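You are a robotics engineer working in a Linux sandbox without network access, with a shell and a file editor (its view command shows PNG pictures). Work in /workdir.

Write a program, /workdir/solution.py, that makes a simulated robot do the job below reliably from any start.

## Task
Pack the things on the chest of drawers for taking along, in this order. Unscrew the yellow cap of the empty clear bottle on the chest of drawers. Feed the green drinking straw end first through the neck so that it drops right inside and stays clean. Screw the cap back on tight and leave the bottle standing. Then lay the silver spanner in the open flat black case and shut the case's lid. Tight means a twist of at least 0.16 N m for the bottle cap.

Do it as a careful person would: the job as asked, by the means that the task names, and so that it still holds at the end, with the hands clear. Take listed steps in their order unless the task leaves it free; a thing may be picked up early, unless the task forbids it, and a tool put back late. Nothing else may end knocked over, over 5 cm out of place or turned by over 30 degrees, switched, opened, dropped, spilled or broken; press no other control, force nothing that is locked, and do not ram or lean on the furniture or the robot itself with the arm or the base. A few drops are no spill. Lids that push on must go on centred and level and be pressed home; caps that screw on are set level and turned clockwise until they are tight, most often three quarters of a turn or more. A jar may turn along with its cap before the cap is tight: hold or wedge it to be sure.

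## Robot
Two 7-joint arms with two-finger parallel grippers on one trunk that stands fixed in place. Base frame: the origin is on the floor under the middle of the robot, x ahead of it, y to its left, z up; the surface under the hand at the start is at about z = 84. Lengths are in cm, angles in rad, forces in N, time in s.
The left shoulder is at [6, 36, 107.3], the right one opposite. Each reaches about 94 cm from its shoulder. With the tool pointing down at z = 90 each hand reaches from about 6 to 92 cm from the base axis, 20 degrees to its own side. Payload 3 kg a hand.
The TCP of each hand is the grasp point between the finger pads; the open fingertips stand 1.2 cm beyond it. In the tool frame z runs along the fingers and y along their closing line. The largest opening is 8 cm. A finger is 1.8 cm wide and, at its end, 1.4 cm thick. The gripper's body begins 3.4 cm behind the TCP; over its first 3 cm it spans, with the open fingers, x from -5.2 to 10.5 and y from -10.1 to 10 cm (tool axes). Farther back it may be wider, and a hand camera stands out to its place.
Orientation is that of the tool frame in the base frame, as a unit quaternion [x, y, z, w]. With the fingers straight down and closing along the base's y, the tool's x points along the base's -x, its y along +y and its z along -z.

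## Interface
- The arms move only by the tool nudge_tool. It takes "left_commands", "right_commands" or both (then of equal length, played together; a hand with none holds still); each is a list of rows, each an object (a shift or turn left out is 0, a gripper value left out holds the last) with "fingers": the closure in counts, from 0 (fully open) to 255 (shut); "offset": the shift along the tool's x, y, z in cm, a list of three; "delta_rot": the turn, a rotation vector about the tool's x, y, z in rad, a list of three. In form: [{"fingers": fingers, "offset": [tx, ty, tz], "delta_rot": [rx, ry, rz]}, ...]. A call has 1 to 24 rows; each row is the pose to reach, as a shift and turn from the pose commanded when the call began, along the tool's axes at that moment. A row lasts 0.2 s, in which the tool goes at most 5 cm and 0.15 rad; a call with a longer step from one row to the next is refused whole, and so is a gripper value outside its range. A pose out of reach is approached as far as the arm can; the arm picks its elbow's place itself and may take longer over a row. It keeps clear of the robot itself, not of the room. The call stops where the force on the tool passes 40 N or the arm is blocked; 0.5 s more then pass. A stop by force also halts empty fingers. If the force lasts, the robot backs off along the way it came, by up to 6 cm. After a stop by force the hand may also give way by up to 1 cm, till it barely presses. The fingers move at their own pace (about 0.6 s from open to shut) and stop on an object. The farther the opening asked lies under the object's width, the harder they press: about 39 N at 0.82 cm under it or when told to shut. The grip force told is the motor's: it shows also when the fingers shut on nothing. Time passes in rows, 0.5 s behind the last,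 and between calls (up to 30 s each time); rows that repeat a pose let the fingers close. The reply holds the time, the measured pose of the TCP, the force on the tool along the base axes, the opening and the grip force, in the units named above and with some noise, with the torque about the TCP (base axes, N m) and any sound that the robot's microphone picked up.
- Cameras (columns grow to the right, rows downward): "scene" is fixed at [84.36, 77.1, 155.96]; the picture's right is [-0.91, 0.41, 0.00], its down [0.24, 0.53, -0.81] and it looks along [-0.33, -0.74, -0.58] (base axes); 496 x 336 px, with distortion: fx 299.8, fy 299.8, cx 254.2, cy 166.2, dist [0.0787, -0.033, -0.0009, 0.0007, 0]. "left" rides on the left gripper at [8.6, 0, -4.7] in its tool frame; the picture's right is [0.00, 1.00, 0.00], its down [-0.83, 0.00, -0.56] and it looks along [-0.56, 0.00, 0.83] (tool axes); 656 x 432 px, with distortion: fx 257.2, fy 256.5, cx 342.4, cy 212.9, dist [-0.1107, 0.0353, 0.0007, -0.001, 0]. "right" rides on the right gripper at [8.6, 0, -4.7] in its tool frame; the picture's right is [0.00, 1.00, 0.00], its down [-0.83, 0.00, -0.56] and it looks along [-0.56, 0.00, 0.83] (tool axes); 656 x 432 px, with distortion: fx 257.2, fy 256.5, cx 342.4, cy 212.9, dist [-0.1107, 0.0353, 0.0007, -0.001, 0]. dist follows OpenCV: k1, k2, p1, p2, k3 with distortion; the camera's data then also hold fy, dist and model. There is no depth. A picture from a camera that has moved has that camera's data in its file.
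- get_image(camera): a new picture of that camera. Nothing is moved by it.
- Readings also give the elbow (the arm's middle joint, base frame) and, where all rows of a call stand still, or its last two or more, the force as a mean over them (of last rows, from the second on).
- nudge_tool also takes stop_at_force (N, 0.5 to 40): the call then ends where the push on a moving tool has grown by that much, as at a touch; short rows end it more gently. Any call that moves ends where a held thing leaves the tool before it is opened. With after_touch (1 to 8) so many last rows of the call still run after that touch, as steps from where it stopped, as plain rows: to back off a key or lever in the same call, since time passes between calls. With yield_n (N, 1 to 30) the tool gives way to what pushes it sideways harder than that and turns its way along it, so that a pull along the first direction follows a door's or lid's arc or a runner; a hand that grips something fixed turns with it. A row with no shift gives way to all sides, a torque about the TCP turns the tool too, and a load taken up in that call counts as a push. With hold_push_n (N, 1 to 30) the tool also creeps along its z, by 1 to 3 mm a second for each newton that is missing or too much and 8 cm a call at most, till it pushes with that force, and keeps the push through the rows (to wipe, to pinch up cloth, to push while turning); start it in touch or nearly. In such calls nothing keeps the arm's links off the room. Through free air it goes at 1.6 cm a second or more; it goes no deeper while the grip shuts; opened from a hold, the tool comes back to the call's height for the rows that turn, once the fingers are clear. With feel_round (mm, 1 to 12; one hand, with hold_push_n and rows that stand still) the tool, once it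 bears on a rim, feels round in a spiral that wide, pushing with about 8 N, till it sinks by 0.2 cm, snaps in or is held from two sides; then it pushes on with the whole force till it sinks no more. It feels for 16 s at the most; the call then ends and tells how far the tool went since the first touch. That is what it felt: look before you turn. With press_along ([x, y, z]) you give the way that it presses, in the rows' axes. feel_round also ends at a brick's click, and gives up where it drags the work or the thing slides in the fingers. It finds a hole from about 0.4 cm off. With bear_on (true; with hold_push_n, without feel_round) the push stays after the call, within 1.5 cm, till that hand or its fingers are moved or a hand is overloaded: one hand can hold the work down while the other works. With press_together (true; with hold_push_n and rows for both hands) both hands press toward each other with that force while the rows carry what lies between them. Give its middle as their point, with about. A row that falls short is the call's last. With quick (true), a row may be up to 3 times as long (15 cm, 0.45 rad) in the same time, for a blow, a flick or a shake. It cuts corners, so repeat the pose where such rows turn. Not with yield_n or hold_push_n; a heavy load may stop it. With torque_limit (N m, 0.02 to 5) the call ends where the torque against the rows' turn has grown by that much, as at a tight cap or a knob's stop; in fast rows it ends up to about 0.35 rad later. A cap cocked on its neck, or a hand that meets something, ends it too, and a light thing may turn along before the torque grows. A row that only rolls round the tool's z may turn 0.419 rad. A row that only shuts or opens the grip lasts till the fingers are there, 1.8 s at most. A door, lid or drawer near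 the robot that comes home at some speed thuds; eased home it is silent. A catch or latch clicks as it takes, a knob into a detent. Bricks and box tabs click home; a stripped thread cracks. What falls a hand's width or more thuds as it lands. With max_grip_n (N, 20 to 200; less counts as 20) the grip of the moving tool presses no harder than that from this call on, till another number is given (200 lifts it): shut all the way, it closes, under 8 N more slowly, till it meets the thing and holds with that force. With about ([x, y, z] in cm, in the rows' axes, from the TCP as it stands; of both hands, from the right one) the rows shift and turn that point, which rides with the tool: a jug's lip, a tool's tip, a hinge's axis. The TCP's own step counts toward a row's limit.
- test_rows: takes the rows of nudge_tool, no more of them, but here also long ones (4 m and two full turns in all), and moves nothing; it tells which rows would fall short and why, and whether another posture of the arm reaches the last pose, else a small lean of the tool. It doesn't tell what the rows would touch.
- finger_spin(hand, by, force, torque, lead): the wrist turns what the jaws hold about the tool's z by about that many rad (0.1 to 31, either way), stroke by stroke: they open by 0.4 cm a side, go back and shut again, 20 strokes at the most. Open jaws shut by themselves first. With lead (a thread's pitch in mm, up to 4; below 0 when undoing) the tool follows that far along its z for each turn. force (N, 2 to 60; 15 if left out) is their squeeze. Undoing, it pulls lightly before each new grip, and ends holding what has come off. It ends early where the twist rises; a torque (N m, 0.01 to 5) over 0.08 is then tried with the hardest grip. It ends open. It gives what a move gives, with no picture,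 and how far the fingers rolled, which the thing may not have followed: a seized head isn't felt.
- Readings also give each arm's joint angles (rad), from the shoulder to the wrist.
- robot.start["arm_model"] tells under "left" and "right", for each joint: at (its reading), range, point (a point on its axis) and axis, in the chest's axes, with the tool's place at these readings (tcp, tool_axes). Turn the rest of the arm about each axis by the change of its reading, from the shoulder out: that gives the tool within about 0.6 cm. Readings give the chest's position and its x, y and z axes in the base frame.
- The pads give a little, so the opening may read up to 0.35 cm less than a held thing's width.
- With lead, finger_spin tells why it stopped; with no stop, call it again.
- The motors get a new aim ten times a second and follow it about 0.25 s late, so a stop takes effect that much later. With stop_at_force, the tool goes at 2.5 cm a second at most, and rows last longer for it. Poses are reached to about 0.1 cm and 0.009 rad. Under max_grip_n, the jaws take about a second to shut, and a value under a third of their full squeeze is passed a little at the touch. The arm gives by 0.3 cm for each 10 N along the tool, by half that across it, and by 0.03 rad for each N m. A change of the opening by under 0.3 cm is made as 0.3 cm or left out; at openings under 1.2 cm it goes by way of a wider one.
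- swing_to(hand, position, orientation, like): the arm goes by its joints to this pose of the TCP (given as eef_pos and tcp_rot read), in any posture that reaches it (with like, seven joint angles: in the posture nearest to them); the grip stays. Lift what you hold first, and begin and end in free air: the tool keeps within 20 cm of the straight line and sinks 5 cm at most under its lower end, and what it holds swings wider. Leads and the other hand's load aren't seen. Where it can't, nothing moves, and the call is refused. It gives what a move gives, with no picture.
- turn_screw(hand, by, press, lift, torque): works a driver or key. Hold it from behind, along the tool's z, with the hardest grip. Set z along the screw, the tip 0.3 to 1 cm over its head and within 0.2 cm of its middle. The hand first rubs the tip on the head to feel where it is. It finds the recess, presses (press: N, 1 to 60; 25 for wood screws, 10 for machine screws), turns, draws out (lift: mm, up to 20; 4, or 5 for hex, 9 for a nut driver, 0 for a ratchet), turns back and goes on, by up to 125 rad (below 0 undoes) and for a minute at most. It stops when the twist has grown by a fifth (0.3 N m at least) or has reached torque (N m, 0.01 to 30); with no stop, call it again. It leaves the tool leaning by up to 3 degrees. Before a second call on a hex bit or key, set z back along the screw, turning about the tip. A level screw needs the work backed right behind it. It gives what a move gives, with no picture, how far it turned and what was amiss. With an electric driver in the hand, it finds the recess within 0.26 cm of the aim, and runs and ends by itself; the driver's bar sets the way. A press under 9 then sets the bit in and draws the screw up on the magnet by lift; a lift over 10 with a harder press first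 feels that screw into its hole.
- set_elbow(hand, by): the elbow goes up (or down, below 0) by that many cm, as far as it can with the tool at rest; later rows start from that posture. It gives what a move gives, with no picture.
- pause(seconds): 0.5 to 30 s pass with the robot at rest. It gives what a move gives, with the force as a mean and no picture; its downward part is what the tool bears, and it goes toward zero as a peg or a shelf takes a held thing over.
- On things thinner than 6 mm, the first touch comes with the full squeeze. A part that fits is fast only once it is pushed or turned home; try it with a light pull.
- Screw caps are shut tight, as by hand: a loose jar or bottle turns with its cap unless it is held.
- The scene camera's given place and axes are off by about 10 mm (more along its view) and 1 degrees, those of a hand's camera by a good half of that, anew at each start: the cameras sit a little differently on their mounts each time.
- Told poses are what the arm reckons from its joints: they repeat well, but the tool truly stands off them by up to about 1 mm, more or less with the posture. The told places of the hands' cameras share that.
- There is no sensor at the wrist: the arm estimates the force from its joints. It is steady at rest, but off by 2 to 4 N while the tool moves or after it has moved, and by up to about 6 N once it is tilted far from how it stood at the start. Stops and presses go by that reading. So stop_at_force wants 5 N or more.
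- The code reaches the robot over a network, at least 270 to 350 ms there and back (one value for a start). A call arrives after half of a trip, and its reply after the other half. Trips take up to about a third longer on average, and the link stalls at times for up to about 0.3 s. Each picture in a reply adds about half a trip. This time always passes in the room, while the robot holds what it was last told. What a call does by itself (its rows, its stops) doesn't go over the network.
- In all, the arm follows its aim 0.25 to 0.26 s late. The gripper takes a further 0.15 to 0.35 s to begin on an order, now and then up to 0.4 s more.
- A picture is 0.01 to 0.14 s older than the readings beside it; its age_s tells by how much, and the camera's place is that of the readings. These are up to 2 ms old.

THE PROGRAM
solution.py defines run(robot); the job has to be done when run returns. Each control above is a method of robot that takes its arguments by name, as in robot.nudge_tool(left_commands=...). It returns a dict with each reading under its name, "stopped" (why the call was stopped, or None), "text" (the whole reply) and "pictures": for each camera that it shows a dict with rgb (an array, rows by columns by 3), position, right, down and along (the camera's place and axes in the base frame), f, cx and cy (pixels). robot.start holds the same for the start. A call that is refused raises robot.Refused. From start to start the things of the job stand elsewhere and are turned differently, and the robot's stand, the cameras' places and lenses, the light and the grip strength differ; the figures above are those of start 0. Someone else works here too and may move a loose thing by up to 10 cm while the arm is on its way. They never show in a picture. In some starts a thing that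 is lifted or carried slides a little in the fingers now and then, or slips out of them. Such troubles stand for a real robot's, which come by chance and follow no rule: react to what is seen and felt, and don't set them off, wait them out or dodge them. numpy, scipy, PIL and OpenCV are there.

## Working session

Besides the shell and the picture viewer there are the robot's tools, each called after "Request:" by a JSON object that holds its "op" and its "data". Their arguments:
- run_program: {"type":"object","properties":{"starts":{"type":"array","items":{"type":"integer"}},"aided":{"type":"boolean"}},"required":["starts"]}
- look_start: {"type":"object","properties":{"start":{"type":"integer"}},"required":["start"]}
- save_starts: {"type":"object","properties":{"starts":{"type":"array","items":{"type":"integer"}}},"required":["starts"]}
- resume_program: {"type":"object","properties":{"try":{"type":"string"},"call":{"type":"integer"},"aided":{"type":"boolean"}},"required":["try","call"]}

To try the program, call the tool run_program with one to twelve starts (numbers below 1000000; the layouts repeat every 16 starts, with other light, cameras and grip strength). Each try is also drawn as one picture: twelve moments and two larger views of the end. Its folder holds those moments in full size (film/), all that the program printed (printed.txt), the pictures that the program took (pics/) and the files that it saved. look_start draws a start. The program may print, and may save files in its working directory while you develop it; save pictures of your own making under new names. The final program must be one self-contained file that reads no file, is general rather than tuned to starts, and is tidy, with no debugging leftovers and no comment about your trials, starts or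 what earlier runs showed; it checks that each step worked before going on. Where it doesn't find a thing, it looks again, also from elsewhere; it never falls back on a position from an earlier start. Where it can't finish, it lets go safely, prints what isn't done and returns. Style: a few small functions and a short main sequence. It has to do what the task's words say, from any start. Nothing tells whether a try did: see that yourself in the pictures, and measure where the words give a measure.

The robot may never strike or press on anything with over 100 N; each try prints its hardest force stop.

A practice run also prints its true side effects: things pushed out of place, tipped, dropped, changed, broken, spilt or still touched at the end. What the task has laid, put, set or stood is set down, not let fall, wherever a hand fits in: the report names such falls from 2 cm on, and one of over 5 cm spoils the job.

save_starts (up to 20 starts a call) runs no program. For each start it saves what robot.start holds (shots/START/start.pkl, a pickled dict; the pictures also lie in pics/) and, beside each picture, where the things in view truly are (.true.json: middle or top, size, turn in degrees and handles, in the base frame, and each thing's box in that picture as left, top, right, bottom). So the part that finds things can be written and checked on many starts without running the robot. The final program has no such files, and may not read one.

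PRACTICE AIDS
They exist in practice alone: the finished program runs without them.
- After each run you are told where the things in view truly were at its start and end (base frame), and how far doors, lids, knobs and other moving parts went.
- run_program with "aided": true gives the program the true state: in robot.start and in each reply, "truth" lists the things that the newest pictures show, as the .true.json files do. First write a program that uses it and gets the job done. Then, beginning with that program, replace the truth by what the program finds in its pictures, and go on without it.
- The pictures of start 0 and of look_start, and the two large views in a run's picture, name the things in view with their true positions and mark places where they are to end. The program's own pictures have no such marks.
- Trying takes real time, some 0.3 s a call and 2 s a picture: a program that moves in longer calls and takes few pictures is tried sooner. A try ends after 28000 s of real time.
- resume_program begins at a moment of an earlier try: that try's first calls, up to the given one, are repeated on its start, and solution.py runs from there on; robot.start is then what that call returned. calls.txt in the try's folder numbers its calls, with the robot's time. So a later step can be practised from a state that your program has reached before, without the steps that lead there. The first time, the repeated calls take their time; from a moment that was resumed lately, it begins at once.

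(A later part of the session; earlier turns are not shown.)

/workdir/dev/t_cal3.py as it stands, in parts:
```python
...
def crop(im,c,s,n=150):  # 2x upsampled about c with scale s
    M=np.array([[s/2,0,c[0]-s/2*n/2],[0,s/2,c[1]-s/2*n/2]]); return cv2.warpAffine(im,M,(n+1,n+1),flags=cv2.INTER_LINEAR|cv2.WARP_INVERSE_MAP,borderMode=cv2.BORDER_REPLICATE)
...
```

```bash
cd /workdir; sed -n 1380,1799p solution.py
```

```text
# ---------------------------------------------------------------- the cap

def hold_bottle(cell):
    """Hold the bottle from the side with the left hand; gives the hand's heading."""
    left = cell.left
    if left.holds == 'bottle':
        return bearing(left.pose[:3, 2])
    make_workable(cell)
    if not cell.right.holds or not choose(cell, left, hold_ways()):
        cell.right.park()
    left.move(*approach(cell, left, hold_ways()))
    check(4.8 < left.grip(255, 30) < 6.6, 'the left hand has missed the bottle')
    left.holds, cell.places['bottle'] = 'bottle', at(between_jaws(left, cell.places['bottle']), 0)
    return bearing(left.pose[:3, 2])


def spin(cell, by, force, **options):
    """Turn the cap until the wrist stops by itself; gives the reason and the angle."""
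    rolled = 0
    for more in (0, 15, 30):
        reply = cell.call('finger_spin', hand='right', by=by, force=force + more, lead=3 * int(np.sign(by)), **options)
        rolled += abs(reply['fingers rolled'])
        if reply['stopped']:
            break
    return str(reply['stopped']), rolled


def take_cap(arm):
    arm.take('cap', np.array([[0, 0, .6, 1.7]]), pick_pose(0, 0., 0.))
    arm.move(shifted(arm.pose, -4.5 * arm.pose[:3, 2]))


def twist_off(cell):
    cell.lost.add('cap')
    stopped, _ = spin(cell, -12, 30)
    check('come off' in stopped and 2.6 < cell.right.width < 3.4, f'the cap has not come off ({stopped})')
    cell.capped = False
    cell.lost.remove('cap')
    take_cap(cell.right)


def look_at_bottle(cell, arm):
    return [arm.look(at(cell.places['bottle'], CAP - 8), side, .6) for side in (-.8, 0, .8)]


def find_cap(cell, arm):
    """A cap that has left the hand is either on the neck or on the top."""
    views, top = look_at_bottle(cell, arm), at(cell.places['bottle'], CAP + .3)[None]
    cell.capped = np.median([view.sample(view.cue('yellow'), top) for view in views]) > .5
    cell.places.pop('cap', None)
    if cell.capped:
        cell.lost.remove('cap')
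    else:
        cell.search(arm, 'cap', views)


def cap_reachable(cell):
    return choose(cell, cell.right, loose_cap_ways(), alone=True)


def pick_cap(cell):
    """A cap that has lain on its side is set down again aslant, so that it tips over."""
    right = cell.right
    if not cap_reachable(cell) and cell.supposing('bottle', AWAY, cap_reachable):
        move_bottle(cell, lambda cell: cap_reachable(cell) and bottle_workable(cell))
    cell.left.park()
    right.move(*approach(cell, right, loose_cap_ways()), step=1)
    check(1 < right.grip(255, 25) < 3.6, 'the hand has missed the cap')
    del cell.places['cap']
    take_cap(right)
    view = right.picture()
    if view.sample(view.cue('yellow'), right.pos + [1.4 * UP]) > .5 or abs(right.width - 3) > .3:
        right.grasp = pick_pose(0, 0., .75)
        cell.lost.add('cap')
        put_down(cell, right)
        raise Trouble('the cap lay on its side')


def turn_cap_over(cell):
    """Pass the cap from the right hand to the left one, which lays it down the other way up."""
    left, right = cell.arms
    facing = np.array([raised(pose(1.1 * UP, leaning(side * np.pi / 2, 0.)), 7, 0) for side in (1, -1)])
    spots = cell.anywhere(3, np.radians(range(60, 151, 15)))
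    clear_hands(cell)
    left.park()
    for spot in RNG.permutation(spots[cell.overhang(spots) == 0])[:200]:
        tool = pose(at(spot, TOP + RNG.uniform(15, 35)), leaning(spot[2], np.pi / 2))
        giving = right.plan(tool[None, None], np.zeros(1), cell.solids(right), 8.)
        taking = giving and left.plan(tool @ facing, np.zeros(2), cell.solids(left, 'right'), 8.)
        if taking and min(giving.room, taking.room) > 2:
            break
    check(taking, 'the hands cannot meet')
    right.travel(giving.postures[0])
    left.travel(taking.postures[0])
    left.retreat = [left.pose]
    left.move(*right.pose @ facing[taking.index], step=1, fingers=0)
    check(2.6 < left.grip(255, 25) < 3.4, 'the left hand has missed the cap')
    right.let_go()
    take_cap(left)
    right.park()
    put_down(cell, left)


def unscrew_cap(cell):
    """A cap that has fallen back on the neck is first run a little way on."""
    if cell.capped:
        above, = approach(cell, cell.right, cap_ways(hold_bottle(cell)))
        cell.right.move(shifted(above, (CAP_GRIP + .4 * cell.cap_fell - above[2, 3]) * UP))
        if cell.cap_fell:
            cell.call('finger_spin', hand='right', by=2.5, force=25, lead=3, torque=.3)
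        twist_off(cell)


def seat_cap(cell, above):
    """Set the cap down on the neck; tells whether it has sunk over the rim."""
    right, on_rim = cell.right, CAP_GRIP + .8
    right.move(above)
    check(right.touch(2.5), 'the cap has not met the neck')
    if right.pos[2] <= on_rim:
        return True
    felt = cell.call('nudge_tool', right_commands=[{}] * 2, hold_push_n=6, feel_round=5)['stopped']
    return right.pos[2] <= on_rim or 'sank' in str(felt)


def screw_cap_on(cell):
    left, right = cell.arms
    if cell.tight:
        return
    if cell.capped:
        unscrew_cap(cell)
    elif not right.holds:
        pick_cap(cell)
    seen, = approach(cell, right, cap_ways(hold_bottle(cell)))
    to_held = at(left.pose @ [0, 0, .3, 1] - seen[:, 3], 0)
    if not any(seat_cap(cell, shifted(seen, share * to_held)) for share in (.4, 1, 0)):
        if cell.cap_fell:
            turn_cap_over(cell)
        raise Trouble('the cap does not go over the neck')
    stopped, rolled = spin(cell, 12, 25, torque=.3)
    right.holds, right.load, cell.capped = None, NOTHING, True
    cell.tight = 'torque' in stopped and rolled > 3 and right.pos[2] < CAP_GRIP + .4
    if not cell.tight:
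        twist_off(cell)
        raise Trouble(f'the cap has not run home ({stopped})')
    right.let_go()
    left.let_go()
    cell.look_again(right, 'bottle', [right.picture(), left.picture()])


# ---------------------------------------------------------------- the straw

def take_rod(cell, arm, name, length, radius):
    """Note that the hand holds a long thing, with balls along it from its near end to its far end, and lift it."""
    grasp = np.linalg.inv(cell.frame_of(name)) @ arm.pose
    ends = sorted([np.linalg.solve(grasp, [x, 0, TOP + .35, 1])[:3] for x in (length / 2, -length / 2)], key=norm)
    above, entry = arm.retreat
    arm.take(name, np.insert(np.linspace(*ends, 12), 3, radius, axis=1), grasp)
    arm.move(above, (above + entry) / 2, step=1.5)


def pick_straw(cell):
    """The straw bears no more than a slight pinch, and the jaws stop that exactly only if they have just been shut."""
    left = cell.left
    left.grip(255)
    left.move(*approach(cell, left, straw_ways()), step=.6)
    left.grip(closure_for(.6))
    take_rod(cell, left, 'straw', STRAW_LENGTH, .5)
    check(left.has_load(), 'the fingers have missed the straw')


def sight_straw(arm, own, side):
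    """The tip and direction of the straw in a hand, as that hand's own view and one from the side show them."""
    tool, (near, far) = arm.pose, arm.load[[0, -1], :3]
    shaft, end = np.arange(-16, 0, .7), np.arange(-6, 5, .1)

    def line(trials):
        tips = far + trials * [0, 1, 1]
        return tips, unit(tips - near - trials[:, :1] * UP)

    def ridge(view, trials, distances):
        tips, directions = (part[:, None] @ tool[:3, :3].T for part in line(trials))
        points = tool[:3, 3] + tips + distances[:, None] * directions
        across = unit(np.cross(directions, points - view.eye))
        a, b, *flanks = (view.sample(view.cue('greenness'), points + aside * across) for aside in (.2, -.2, .7, -.7))
        return np.tanh(8 * np.maximum((a + b) / 2 - np.maximum(*flanks), 0))

    def score(trials):
        shown = .3 * ridge(own, trials, shaft[:15]).mean(1) + ridge(side, trials, shaft).mean(1)
        return shown - trials ** 2 @ [.03, .03, .001]

    best = climb(score, grid((-.4, 0, .4), (-.4, 0, .4), np.arange(-9, 9, .2)), .15, rounds=8)[0][None]
    check(min(ridge(view, best, shaft).mean() for view in (own, side)) > .15, 'the straw is not to be seen in the hand')
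    (tip,), (direction,) = line(best)
    tip = tip + end[np.cumsum(ridge(side, best, end) - .25).argmax()] * direction
    arm.load[:, :3] = np.linspace(tip - STRAW_LENGTH * direction, tip, len(arm.load))
    return tip, direction


def watch_neck(cell):
    """Set the right camera beside the neck, across the left hand's way; gives the headings that it can guide."""
    left, neck = cell.left, at(cell.places['bottle'], NECK + 3)
    plans = [choose(cell, left, options, alone=True) for options in (feed_ways(), straw_ways())]
    check(plans[0], 'the left hand cannot bring the straw over the bottle')
    avoid = [part for plan in plans if plan for q in plan.postures for part in left.solids(q)]
    sides = HEADINGS[plans[0].index] - bearing(cell.right.shoulder - neck) + np.array([1, -1]) * np.pi / 2
    view = cell.right.look(neck, sides, .5, 0, 30, [*avoid, solid(neck + 10 * UP, (0, 0, 18), 8)])
    return HEADINGS[np.abs(np.cos(HEADINGS - bearing(neck - view.eye))) < .6]


def straw_is_in(cell, views):
    """Whether a green line runs from the bottle's floor to its neck, and none shows over the neck."""
    axis, bore = at(cell.places['bottle'], 0), grid(*[np.linspace(-1, 1, 9)] * 2, [NECK - 1])
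    feet = np.insert(ring(2.4, 48), 2, TOP + .5, axis=1)[:, None]
    lines = axis + np.linspace(feet, bore, 14)[2:12]
    return (max(np.ptp(view.sample(view.cue('greenish'), lines).mean(0)) for view in views) > .7
            and min(view.sample(view.cue('green'), axis + bore + 3.5 * UP).max() for view in views) < .5)


def find_straw(cell, arm, views=()):
    """A straw that has left the hand is either in the bottle or on the top."""
    if not (views and straw_is_in(cell, views)):
        views = look_at_bottle(cell, arm)
        cell.search(arm, 'bottle', views)
    cell.fed = straw_is_in(cell, views)
    if cell.fed:
        del cell.places['straw']
        cell.lost.remove('straw')
    else:
        cell.search(arm, 'straw', views)


def feed_straw(cell):
    left, right = cell.arms
    if cell.fed:
        return
    unscrew_cap(cell)
    make_workable(cell)
    headings = watch_neck(cell)
    if left.holds == 'bottle':
        left.let_go()
        cell.look_again(left, 'bottle', [left.picture(), right.picture()])
    if not left.holds:
        pick_straw(cell)
    tip, direction = left.load[-1, :3], unit(left.load[-1, :3] - left.load[0, :3])
    choice = choose(cell, left, feed_ways(tip, direction, headings))
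    check(choice, 'the left hand cannot bring the straw over the bottle')
    left.travel(choice.postures[0])
    for height in (NECK + 1.2, NECK - 2.5):
        views = [left.picture(), right.picture()]
        tip, direction = sight_straw(left, *views)
        cell.look_again(right, 'bottle', views[1:])
        left.move(stand(cell.places['bottle']) @ feed_pose(tip, direction, headings[choice.index], height), step=1)
        left.retreat = [shifted(left.pose, (NECK + 4.5 - height) * UP)]
    left.lift(STRAW_DROP + 2 * abs(direction[2]) - left.pos[2], step=1)
    left.opening, left.retreat = 3.3, [shifted(left.pose, 3 * UP), shifted(left.pose, 5 * UP - 8 * left.pose[:3, 2])]
    cell.lost.add('straw')
    left.let_go()
    find_straw(cell, left, [left.picture(), right.picture()])
    check(cell.fed, 'the straw is not in the bottle')


# ---------------------------------------------------------------- the spanner and the case

def spanner_plan(skew, cell):
    """The ways, with the least lean of the hand, on which the spanner can be taken into the case; or None."""
    plans = (spanner_ways(cell, lean, skew) for lean in (0, -.3, .3, -.6, .6, -.9, .9))
    return next((options for options in plans if within_reach(cell, options)), None)


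def pick_spanner(cell):
    """Where the hand has no room to stand square to the spanner, the jaws turn it as they shut."""
    cell.left.park()
    cell.look_again(cell.right, 'case', [cell.right.look(at(cell.places['case'], RIM))])
    for skew in (0, .4, .8):
        make_room(cell, partial(spanner_plan, skew))
        if options := spanner_plan(skew, cell):
            break
    arm = options and free_arm(cell, options)
    check_way(cell, arm, 'spanner')
    arm.move(shifted(approach(cell, arm, options)[1], .5 * UP), step=.6)
    arm.touch(1)
    check(.2 < arm.grip(255) < 1.6, 'the hand has missed the spanner')
    cell.places['spanner'] = between_jaws(arm, cell.places['spanner'])
    take_rod(cell, arm, 'spanner', SPANNER_LENGTH - 1.5, 1.1)
    return arm


def spanner_is_in(cell):
    return .1 < cell.spanner_lift() < 1


def lay_spanner(cell):
    arm = next((arm for arm in cell.arms if arm.holds == 'spanner'), None)
    if arm or not spanner_is_in(cell):
        arm = arm or pick_spanner(cell)
        middle, axis = arm.load[:, :3].mean(0), unit(arm.load[-1, :3] - arm.load[0, :3])
        options = lay_ways(-np.arctan(axis[2] / axis[0]), middle[0])
        if not any(choose(cell, arm, options) for _ in range(2)):
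            put_down(cell, arm)
            raise Trouble('the spanner has to be taken anew')
        inside, *arm.retreat = approach(cell, arm, options)
        arm.move(inside)
        check(arm.touch(2.6) and arm.gripping, 'the spanner has not met the floor of the case')
        cell.places['spanner'] = at(arm.pos + arm.pose[:3, :3] @ middle, bearing(arm.pose[:3, :3] @ axis))
        arm.lift(.45)
        arm.let_go()
        cell.look_again(arm, 'spanner')
        check(spanner_is_in(cell), 'the spanner is not in the case')
    del cell.places['spanner']


def look_at_lid(cell, arm):
    """Find out how far the lid is open, and where the case is now."""
    views = [arm.look(at(cell.places['case'], RIM), side, .8) for side in (-.8, 0, .8)]
    step = KINDS['case'].step
    places = cell.places['case'] + step * RNG.normal(size=(300, 3)) * 2
    fits = {lid: refine(partial(case_score, views, lid), places, step) for lid in (LID_DOWN, .7, 1.4, LID_OPEN)}
    cell.lid = max(fits, key=lambda lid: fits[lid][1])
    cell.places['case'] = fits[cell.lid][0]
    cell.lost.discard('lid')


def lower_lid(cell):
    if cell.lid == LID_DOWN:
        return
    options = lid_ways(cell.lid)
    make_room(cell, lambda cell: within_reach(cell, options, .6))
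    arm = free_arm(cell, options)
    path = approach(cell, arm, options)
    arm.move(*path[:3], step=1)
    cell.sounds = ''
    cell.lost.add('lid')
    try:
        arm.move(*path[3:], step=1)
    finally:
        arm.retreat = [shifted(arm.pose, 7 * unit(UP - arm.pose[:3, 2]))]
    cell.lid = LID_DOWN
    arm.withdraw()
    look_at_lid(cell, arm)
    check(cell.lid == LID_DOWN, 'the lid is still open')


def latch_lid(cell):
    arm = free_arm(cell, press_ways())
    approach(cell, arm, press_ways())
    arm.lift(-2.5)
    for force in (8, 16, 25, 33):
        check(arm.touch(2.5, force), 'the lid is not under the fingers')
        if 'click' in cell.sounds:
            break
        arm.lift(.7)
    check('click' in cell.sounds, 'the lid has not clicked shut')
    arm.withdraw()


# ---------------------------------------------------------------- the job

def clear_hands(cell):
    """Draw the hands back after a trouble, and note what has slipped out of them."""
    for arm in (cell.right, cell.left):
        held = arm.holds and arm.has_load()
        if arm.holds and not held:
            cell.lost.add(arm.holds)
            cell.cap_fell |= arm.holds == 'cap'
            cell.places[arm.holds] = at(arm.pos, bearing(arm.pose[:3, 0]))
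        if arm.holds in RODS and held:
            arm.withdraw()
        elif arm.holds or arm.retreat:
            arm.let_go()
            cell.seeker = arm


def recover(cell):
    """Find what has got lost, with the two hands' cameras taking turns."""
    clear_hands(cell)
    cell.work_spot = None
    if not cell.lost:
        return
    arm = cell.other(cell.seeker) if cell.seeker.holds in ('straw', 'spanner') else cell.seeker
    cell.seeker = cell.other(arm)
    if not cell.seeker.holds:
        cell.seeker.park()
    finders = {'straw': find_straw, 'cap': find_cap, 'lid': look_at_lid}
    for name in sorted(cell.lost):
        if name in finders:
            finders[name](cell, arm)
        else:
            cell.search(arm, name)


def give_up(cell):
    for arm in cell.arms:
        if arm.holds:
            put_down(cell, arm)


def attempt(cell, step, between=recover):
    """Do a step, beginning it anew after each trouble; tells whether it was done."""
    for again in range(8):
        try:
            if again:
                between(cell)
            step(cell)
            return True
        except Exception as trouble:
            print(f'{step.__name__}: {trouble}')
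    return False


def run(robot):
    cell = Cell(robot)
    steps = [survey, unscrew_cap, feed_straw, screw_cap_on, put_bottle_back,
             lay_spanner, put_case_back, lower_lid, latch_lid, put_case_back, put_bottle_back]
    while steps and attempt(cell, steps[0]):
        del steps[0]
    if steps:
        attempt(cell, clear_hands, clear_hands)
        attempt(cell, give_up, clear_hands)
    print('Not done: ' + ', '.join(step.__name__ for step in steps) if steps else 'Done.')
```

```bash
cd /workdir; ls runs/066_start151/film; for r in runs/066*; do echo $r; cat $r/printed.txt; ls $r/pics | grep png | tail -10 | tr '\n' ' '; echo; done
```

```text
00_0s.png
01_12s.png
02_31s.png
03_53s.png
04_87s.png
05_108s.png
06_182s.png
07_221s.png
08_287s.png
09_340s.png
10_400s.png
11_467s.png
runs/066_start151
Done.
204_left.png 206_left.png 212_left.png 214_left.png 217_left.png 223_right.png 225_right.png 236_right.png 238_right.png 241_right.png 
runs/066_start152
Done.
172_right.png 174_right.png 180_right.png 184_right.png 186_right.png 193_right.png 195_right.png 197_right.png 200_right.png 202_right.png 
runs/066_start153
Done.
196_right.png 198_right.png 204_right.png 207_right.png 209_right.png 212_right.png 214_right.png 223_right.png 225_right.png 228_right.png 
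runs/066_start154
Done.
180_right.png 182_right.png 189_right.png 192_right.png 194_right.png 201_right.png 203_right.png 205_right.png 208_right.png 210_right.png 
runs/066_start155
Done.
174_right.png 176_right.png 182_right.png 186_right.png 188_right.png 194_right.png 197_right.png 199_right.png 204_right.png 206_right.png 
runs/066_start156
Done.
168_right.png 170_right.png 176_right.png 180_right.png 182_right.png 188_right.png 191_right.png 193_right.png 196_right.png 198_right.png 
runs/066_start157
lay_spanner: the spanner has moved
Done.
200_right.png 202_right.png 208_right.png 212_right.png 214_right.png 220_right.png 223_right.png 225_right.png 228_right.png 230_right.png 
runs/066_start158
Done.
175_right.png 177_right.png 184_right.png 187_right.png 189_right.png 196_right.png 198_right.png 200_right.png 203_right.png 206_right.png 
runs/066_start159
Done.
179_right.png 181_right.png 188_right.png 191_right.png 193_right.png 200_right.png 202_right.png 204_right.png 207_right.png 209_right.png 
runs/066_start160
lay_spanner: the spanner has moved
Done.
160_right.png 162_right.png 169_right.png 172_right.png 174_right.png 181_right.png 183_right.png 185_right.png 188_right.png 190_right.png 
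runs/066_start161
Done.
173_right.png 175_right.png 181_right.png 185_right.png 187_right.png 193_right.png 196_right.png 198_right.png 201_right.png 203_right.png 
runs/066_start162
Done.
162_right.png 165_right.png 167_right.png 169_right.png 174_right.png 181_right.png 183_right.png 185_right.png 188_right.png 190_right.png 
```

```bash
cd /workdir; cat > dev/laid.py <<'E'
import sys, glob
from PIL import Image, ImageDraw
runs = sorted(glob.glob('/workdir/runs/' + sys.argv[1] + '*'))
over = dict(a.split('=') for a in sys.argv[2:])
W, H = 420, 276
sheet = Image.new('RGB', (4 * W, H * ((len(runs) + 3) // 4)))
for i, r in enumerate(runs):
    pics = sorted(glob.glob(r + '/pics/*.png'))
    p = pics[int(over.get(r.split('start')[-1], -8))]
    im = Image.open(p).convert('RGB').resize((W, H)).point(lambda v: int(255 * (v / 255) ** .7))
    ImageDraw.Draw(im).text((4, 4), r.split('_')[-1] + ' ' + p.split('/')[-1], fill=(255, 255, 0))
    sheet.paste(im, (i % 4 * W, i // 4 * H))
sheet.save('/workdir/dev/laid.png')
E
python3 dev/laid.py 066 151=-11
```

```text
(no output)
```

View /workdir/dev/laid.png

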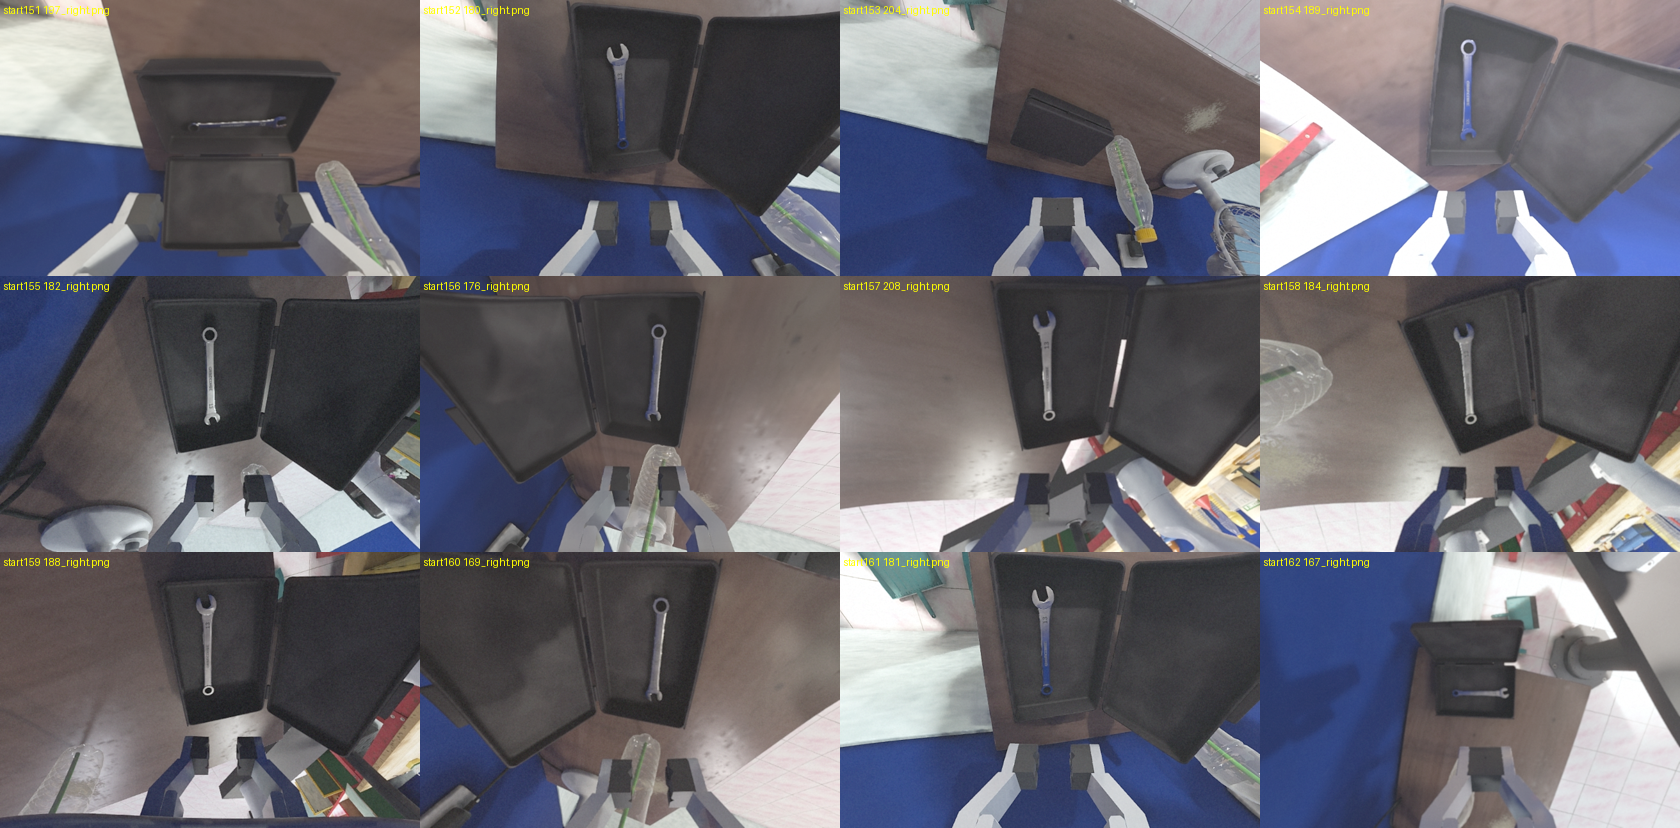

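```bash
cd /workdir; python3 - <<'E'
import glob
from PIL import Image, ImageDraw
pics = sorted(glob.glob('runs/066_start153/pics/*.png'))[-16:-8]
W,H=420,276
sheet=Image.new('RGB',(4*W,2*H))
for i,p in enumerate(pics):
    im=Image.open(p).convert('RGB').resize((W,H)).point(lambda v:int(255*(v/255)**.7))
    ImageDraw.Draw(im).text((4,4),p.split('/')[-1],fill=(255,255,0))
    sheet.paste(im,(i%4*W,i//4*H))
sheet.save('dev/l153.png')
E
```

```text
(no output)
```

View /workdir/dev/l153.png

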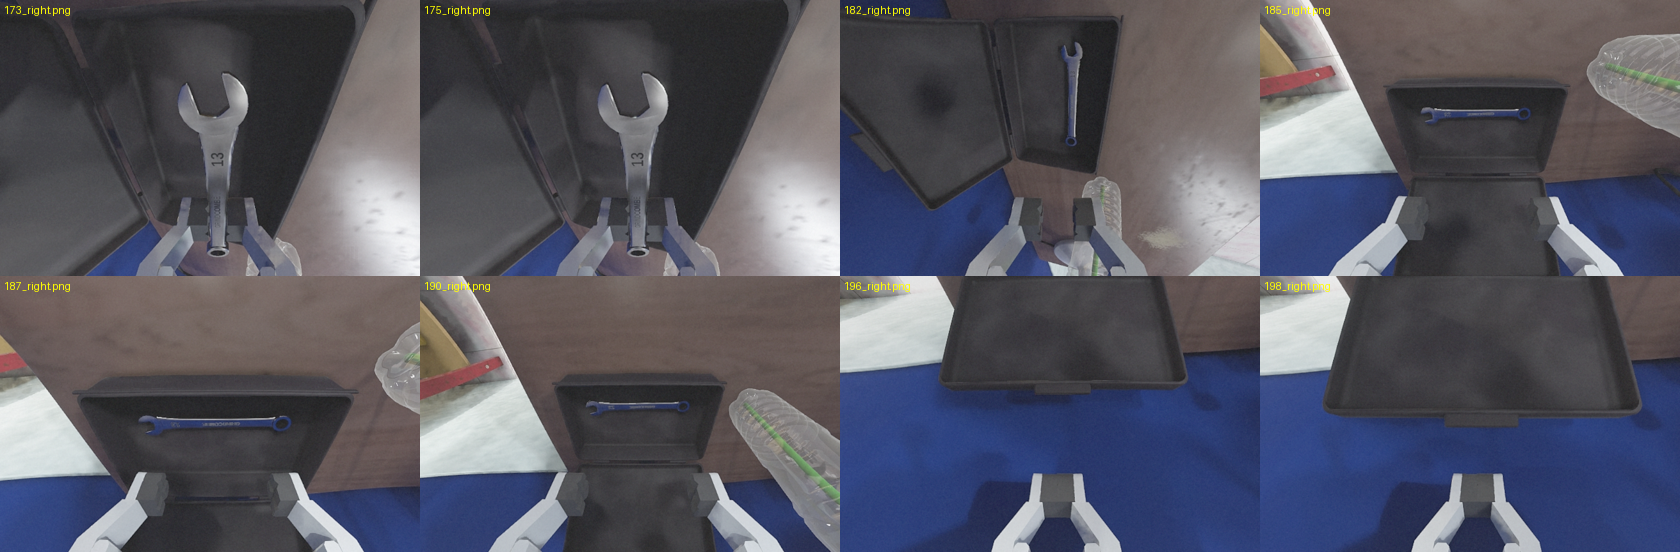

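Request:
{"op": "run_program", "data": {"starts": [163,164,165,166]}}

```text
start 163: the program ran to its end; ended at 383 s after 179 calls; force stops 0; side effects: none; picture: runs/067_start163/film.png
truly, at the start (base frame, cm): empty bottle middle [58.3, 11.4, 95.2], turned -76.0 degrees; drinking straw middle [77.6, 21.0, 84.3], turned 135.0 degrees; spare bottle top [58.3, 11.4, 84.4], turned -76.0 degrees; spanner middle [44.3, -4.1, 84.3], turned -121.0 degrees; tool case top [67.8, -9.7, 84.4], turned 36.0 degrees; tool case lid middle [61.8, -1.3, 92.8], turned to 115.0 degrees (shut 0.0, open 115.0); bottle cap middle [58.3, 11.4, 106.0], turned -76.0 degrees
truly, at the end (base frame, cm): empty bottle middle [58.3, 11.6, 95.2], turned -76.0 degrees; drinking straw middle [58.1, 11.1, 95.1], turned 110.0 degrees; spare bottle top [58.3, 11.6, 84.4], turned -76.0 degrees; spanner middle [69.4, -11.4, 84.7], turned -144.0 degrees; tool case lid middle [68.2, -10.1, 88.6], turned to -0.0 degrees (shut 0.0, open 115.0); tool case middle [68.1, -10.0, 85.7], turned 36.0 degrees; bottle cap middle [58.3, 11.6, 106.0], turned -75.0 degrees; desk fan plug middle [98.8, -5.5, 104.0], turned -135.0 degrees; desk fan cord middle [101.4, 0.9, 87.8]; top chest drawer middle [73.9, 11.0, 71.4], slid to 0.0 (shut 0.0, open 34.3); desk fan middle [98.7, 20.2, 103.9], turned -125.0 degrees
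truly, parts that move: tool case lid turns from 0 (shut) to 115 (open) degrees: 115 at the start, -0 to 115 on the way, -0 at the end; desk fan vanes turns from 0 (shut) to 180 (open) degrees: 0 at the start, 0 to 0 on the way, 0 at the end; top chest drawer slides from 0 (shut) to 343 (open) mm: 0 at the start, 0 to 0 on the way, 0 at the end; desk fan speed dial turns from 0 (shut) to 120 (open) degrees: 0 at the start, 0 to 0 on the way, 0 at the end
Done.

start 164: the program ran to its end; ended at 362 s after 159 calls; force stops 0; side effects: none; picture: runs/067_start164/film.png
truly, at the start (base frame, cm): empty bottle middle [69.3, 3.0, 95.2], turned 24.0 degrees; drinking straw middle [77.6, 21.0, 84.3], turned 135.0 degrees; spare bottle top [69.3, 3.0, 84.4], turned 24.0 degrees; spanner middle [55.2, -2.3, 84.3], turned 41.0 degrees; tool case top [65.5, -15.2, 84.4], turned -55.0 degrees; tool case lid middle [74.0, -9.2, 92.8], turned to 115.0 degrees (shut 0.0, open 115.0); bottle cap middle [69.3, 3.0, 106.0], turned 24.0 degrees
truly, at the end (base frame, cm): empty bottle middle [69.1, 3.1, 95.2], turned 21.0 degrees; drinking straw middle [69.2, 2.7, 95.1], turned 166.0 degrees; spare bottle top [69.1, 3.1, 84.4], turned 21.0 degrees; tool case lid middle [65.2, -15.7, 88.6], turned to -0.0 degrees (shut 0.0, open 115.0); tool case middle [65.3, -15.6, 85.7], turned -53.0 degrees; bottle cap middle [69.1, 3.1, 106.0], turned -162.0 degrees; desk fan plug middle [98.8, -5.5, 104.0], turned -135.0 degrees; top chest drawer middle [73.9, 11.0, 71.4], slid to 0.0 (shut 0.0, open 34.3)
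truly, parts that move: tool case lid turns from 0 (shut) to 115 (open) degrees: 115 at the start, -0 to 115 on the way, -0 at the end; desk fan vanes turns from 0 (shut) to 180 (open) degrees: 0 at the start, 0 to 0 on the way, 0 at the end; top chest drawer slides from 0 (shut) to 343 (open) mm: 0 at the start, 0 to 0 on the way, 0 at the end; desk fan speed dial turns from 0 (shut) to 120 (open) degrees: 0 at the start, 0 to 0 on the way, 0 at the end; second chest drawer slides from 0 (shut) to 343 (open) mm: 0 at the start, 0 to 0 on the way, 0 at the end
Done.

start 165: the program ran to its end; ended at 360 s after 157 calls; force stops 0; side effects: none; picture: runs/067_start165/film.png
truly, at the start (base frame, cm): empty bottle middle [70.6, 0.2, 95.2], turned 111.0 degrees; drinking straw middle [74.0, 24.5, 84.3], turned 135.0 degrees; spare bottle top [70.6, 0.2, 84.4], turned 111.0 degrees; spanner middle [54.9, 4.3, 84.3], turned 67.0 degrees; tool case top [60.0, -18.6, 84.4], turned 16.0 degrees; tool case lid middle [57.1, -8.7, 92.8], turned to 115.0 degrees (shut 0.0, open 115.0); bottle cap middle [70.6, 0.2, 106.0], turned 111.0 degrees; desk fan vanes middle [91.7, 26.1, 110.5], turned to 0.0 degrees (shut 0.0, open 180.0)
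truly, at the end (base frame, cm): empty bottle middle [70.7, 0.3, 95.2], turned 111.0 degrees; drinking straw middle [70.9, 0.9, 95.1], turned -155.0 degrees; spare bottle top [70.7, 0.3, 84.4], turned 111.0 degrees; tool case top [60.1, -18.6, 84.4], turned 16.0 degrees; tool case lid middle [60.1, -18.6, 88.6], turned to -0.0 degrees (shut 0.0, open 115.0); tool case middle [60.1, -18.6, 85.7], turned 16.0 degrees; bottle cap middle [70.7, 0.3, 106.0], turned -68.0 degrees; desk fan plug middle [95.3, -1.9, 104.0], turned -135.0 degrees
truly, parts that move: tool case lid turns from 0 (shut) to 115 (open) degrees: 115 at the start, -0 to 115 on the way, -0 at the end; desk fan vanes turns from 0 (shut) to 180 (open) degrees: 0 at the start, 0 to 0 on the way, 0 at the end; top chest drawer slides from 0 (shut) to 343 (open) mm: 0 at the start, 0 to 0 on the way, 0 at the end; desk fan speed dial turns from 0 (shut) to 120 (open) degrees: 0 at the start, 0 to 0 on the way, 0 at the end; second chest drawer slides from 0 (shut) to 343 (open) mm: 0 at the start, 0 to 0 on the way, 0 at the end
Done.

start 166: the program ran to its end; ended at 412 s after 179 calls; force stops 0; side effects: none; picture: runs/067_start166/film.png
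truly, at the start (base frame, cm): empty bottle middle [63.6, 16.3, 95.2], turned 95.0 degrees; drinking straw middle [77.6, 21.0, 84.3], turned 135.0 degrees; spare bottle top [63.6, 16.3, 84.4], turned 95.0 degrees; spanner middle [55.2, 1.3, 84.3], turned 65.0 degrees; tool case top [64.9, -19.9, 84.4], turned 73.0 degrees; tool case lid middle [55.0, -16.9, 92.8], turned to 115.0 degrees (shut 0.0, open 115.0); bottle cap middle [63.6, 16.3, 106.0], turned 95.0 degrees
truly, at the end (base frame, cm): empty bottle middle [63.7, 16.2, 95.2], turned 86.0 degrees; drinking straw middle [63.6, 16.2, 95.1], turned 172.0 degrees; spare bottle top [63.7, 16.2, 84.4], turned 86.0 degrees; tool case top [65.0, -19.6, 84.4], turned 74.0 degrees; tool case lid middle [65.1, -19.6, 88.6], turned to -0.0 degrees (shut 0.0, open 115.0); tool case middle [65.0, -19.6, 85.7], turned 74.0 degrees; desk fan plug middle [98.8, -5.5, 104.0], turned -135.0 degrees; bottle cap middle [63.7, 16.2, 106.0], turned -108.0 degrees; desk fan cord middle [101.4, 0.9, 87.8]; top chest drawer middle [73.9, 11.0, 71.4], slid to 0.0 (shut 0.0, open 34.3)
truly, parts that move: tool case lid turns from 0 (shut) to 115 (open) degrees: 115 at the start, -0 to 115 on the way, -0 at the end; desk fan vanes turns from 0 (shut) to 180 (open) degrees: 0 at the start, 0 to 0 on the way, 0 at the end; top chest drawer slides from 0 (shut) to 343 (open) mm: 0 at the start, 0 to 0 on the way, 0 at the end; desk fan speed dial turns from 0 (shut) to 120 (open) degrees: 0 at the start, 0 to 0 on the way, 0 at the end; second chest drawer slides from 0 (shut) to 343 (open) mm: 0 at the start, 0 to 0 on the way, 0 at the end
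Done.
```

```bash
cd /workdir; md5sum solution.py runs/066_start151/solution.py runs/067_start16*/solution.py
python3 - <<'E'
import glob
from PIL import Image, ImageDraw
runs = sorted(glob.glob('runs/067_*'))
W,H=420,276
sheet=Image.new('RGB',(4*W,3*H))
g=lambda im: im.convert('RGB').resize((W,H)).point(lambda v:int(255*(v/255)**.7))
for i,r in enumerate(runs):
    p=sorted(glob.glob(r+'/pics/*.png'))[-8]
    f=Image.open(r+'/film.png')
    for j,im in enumerate([g(Image.open(p)), g(f.crop((20,600,630,1000))), g(f.crop((655,600,1265,1000)))]):
        ImageDraw.Draw(im).text((4,4),r.split('_')[-1],fill=(255,255,0))
        sheet.paste(im,(i*W,j*H))
sheet.save('dev/s067.png')
E
grep -n "open(\|truth\|imwrite\|\.save(\|pickle" solution.py; head -20 solution.py
```

```text
e04f4ac7126461b976735039dd0be513  solution.py
e04f4ac7126461b976735039dd0be513  runs/066_start151/solution.py
e04f4ac7126461b976735039dd0be513  runs/067_start163/solution.py
e04f4ac7126461b976735039dd0be513  runs/067_start164/solution.py
e04f4ac7126461b976735039dd0be513  runs/067_start165/solution.py
e04f4ac7126461b976735039dd0be513  runs/067_start166/solution.py
"""Put a straw into a bottle and a spanner into a case, with two arms.

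The left hand holds the bottle while the right one works the cap. Lengths are in cm, in the base frame.
The place of a thing on the chest of drawers is (x, y, heading).
"""
import itertools
from collections import namedtuple
from functools import cache, cached_property, partial

import cv2
import numpy as np
from scipy.ndimage import map_coordinates
from scipy.optimize import least_squares
from scipy.spatial.transform import Rotation as Rot

UP = np.array([0., 0., 1.])
RNG = np.random.default_rng(0)

TOP = 84.0
CHEST = np.array([22.2, 39.5])
```

View /workdir/dev/s067.png

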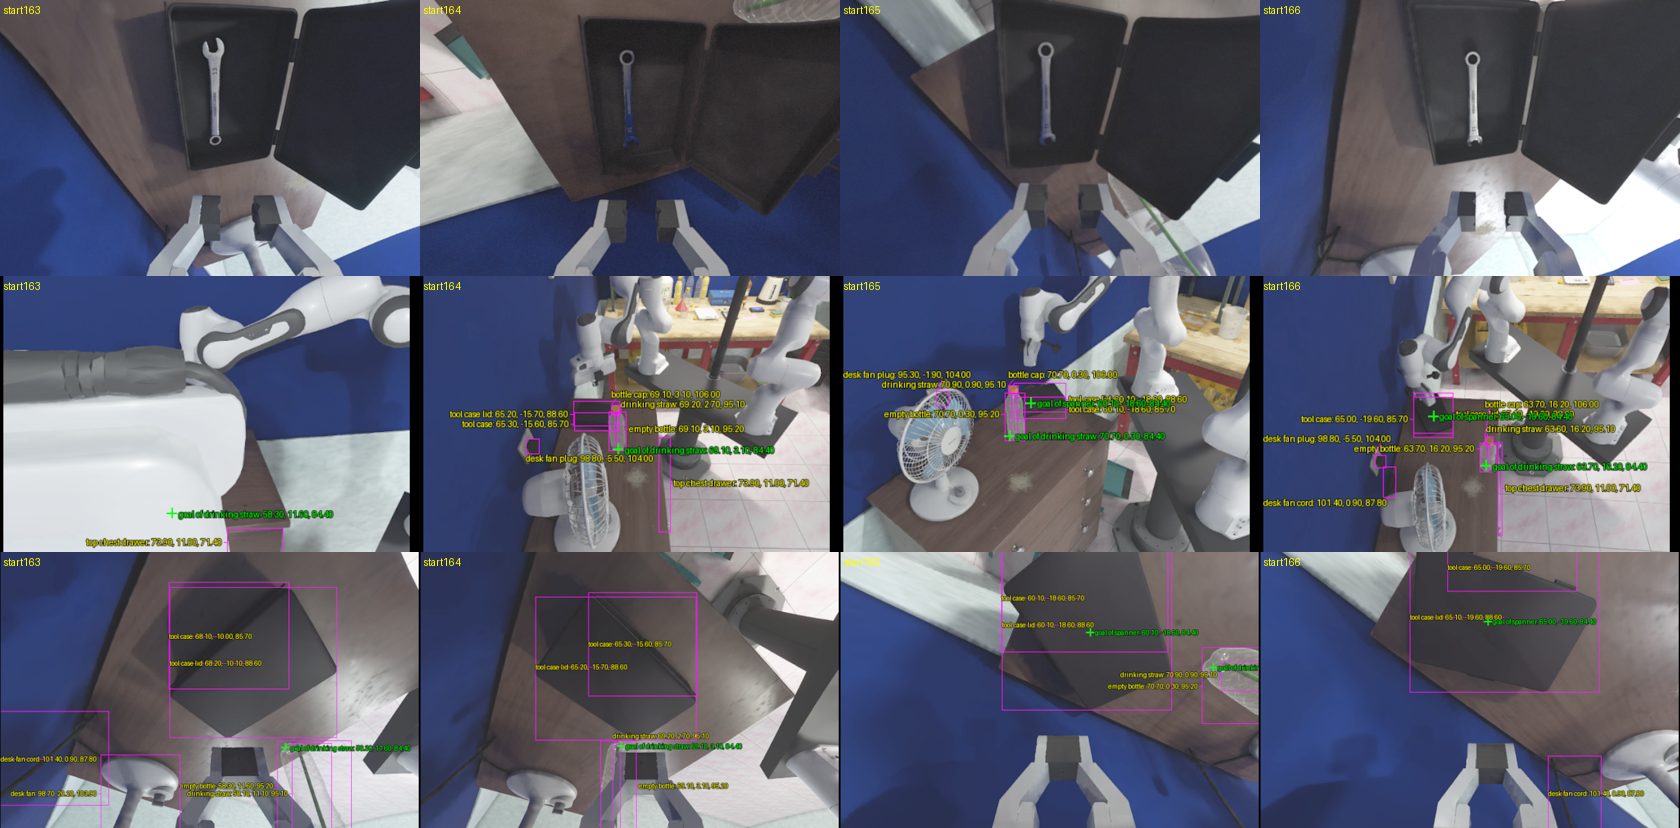

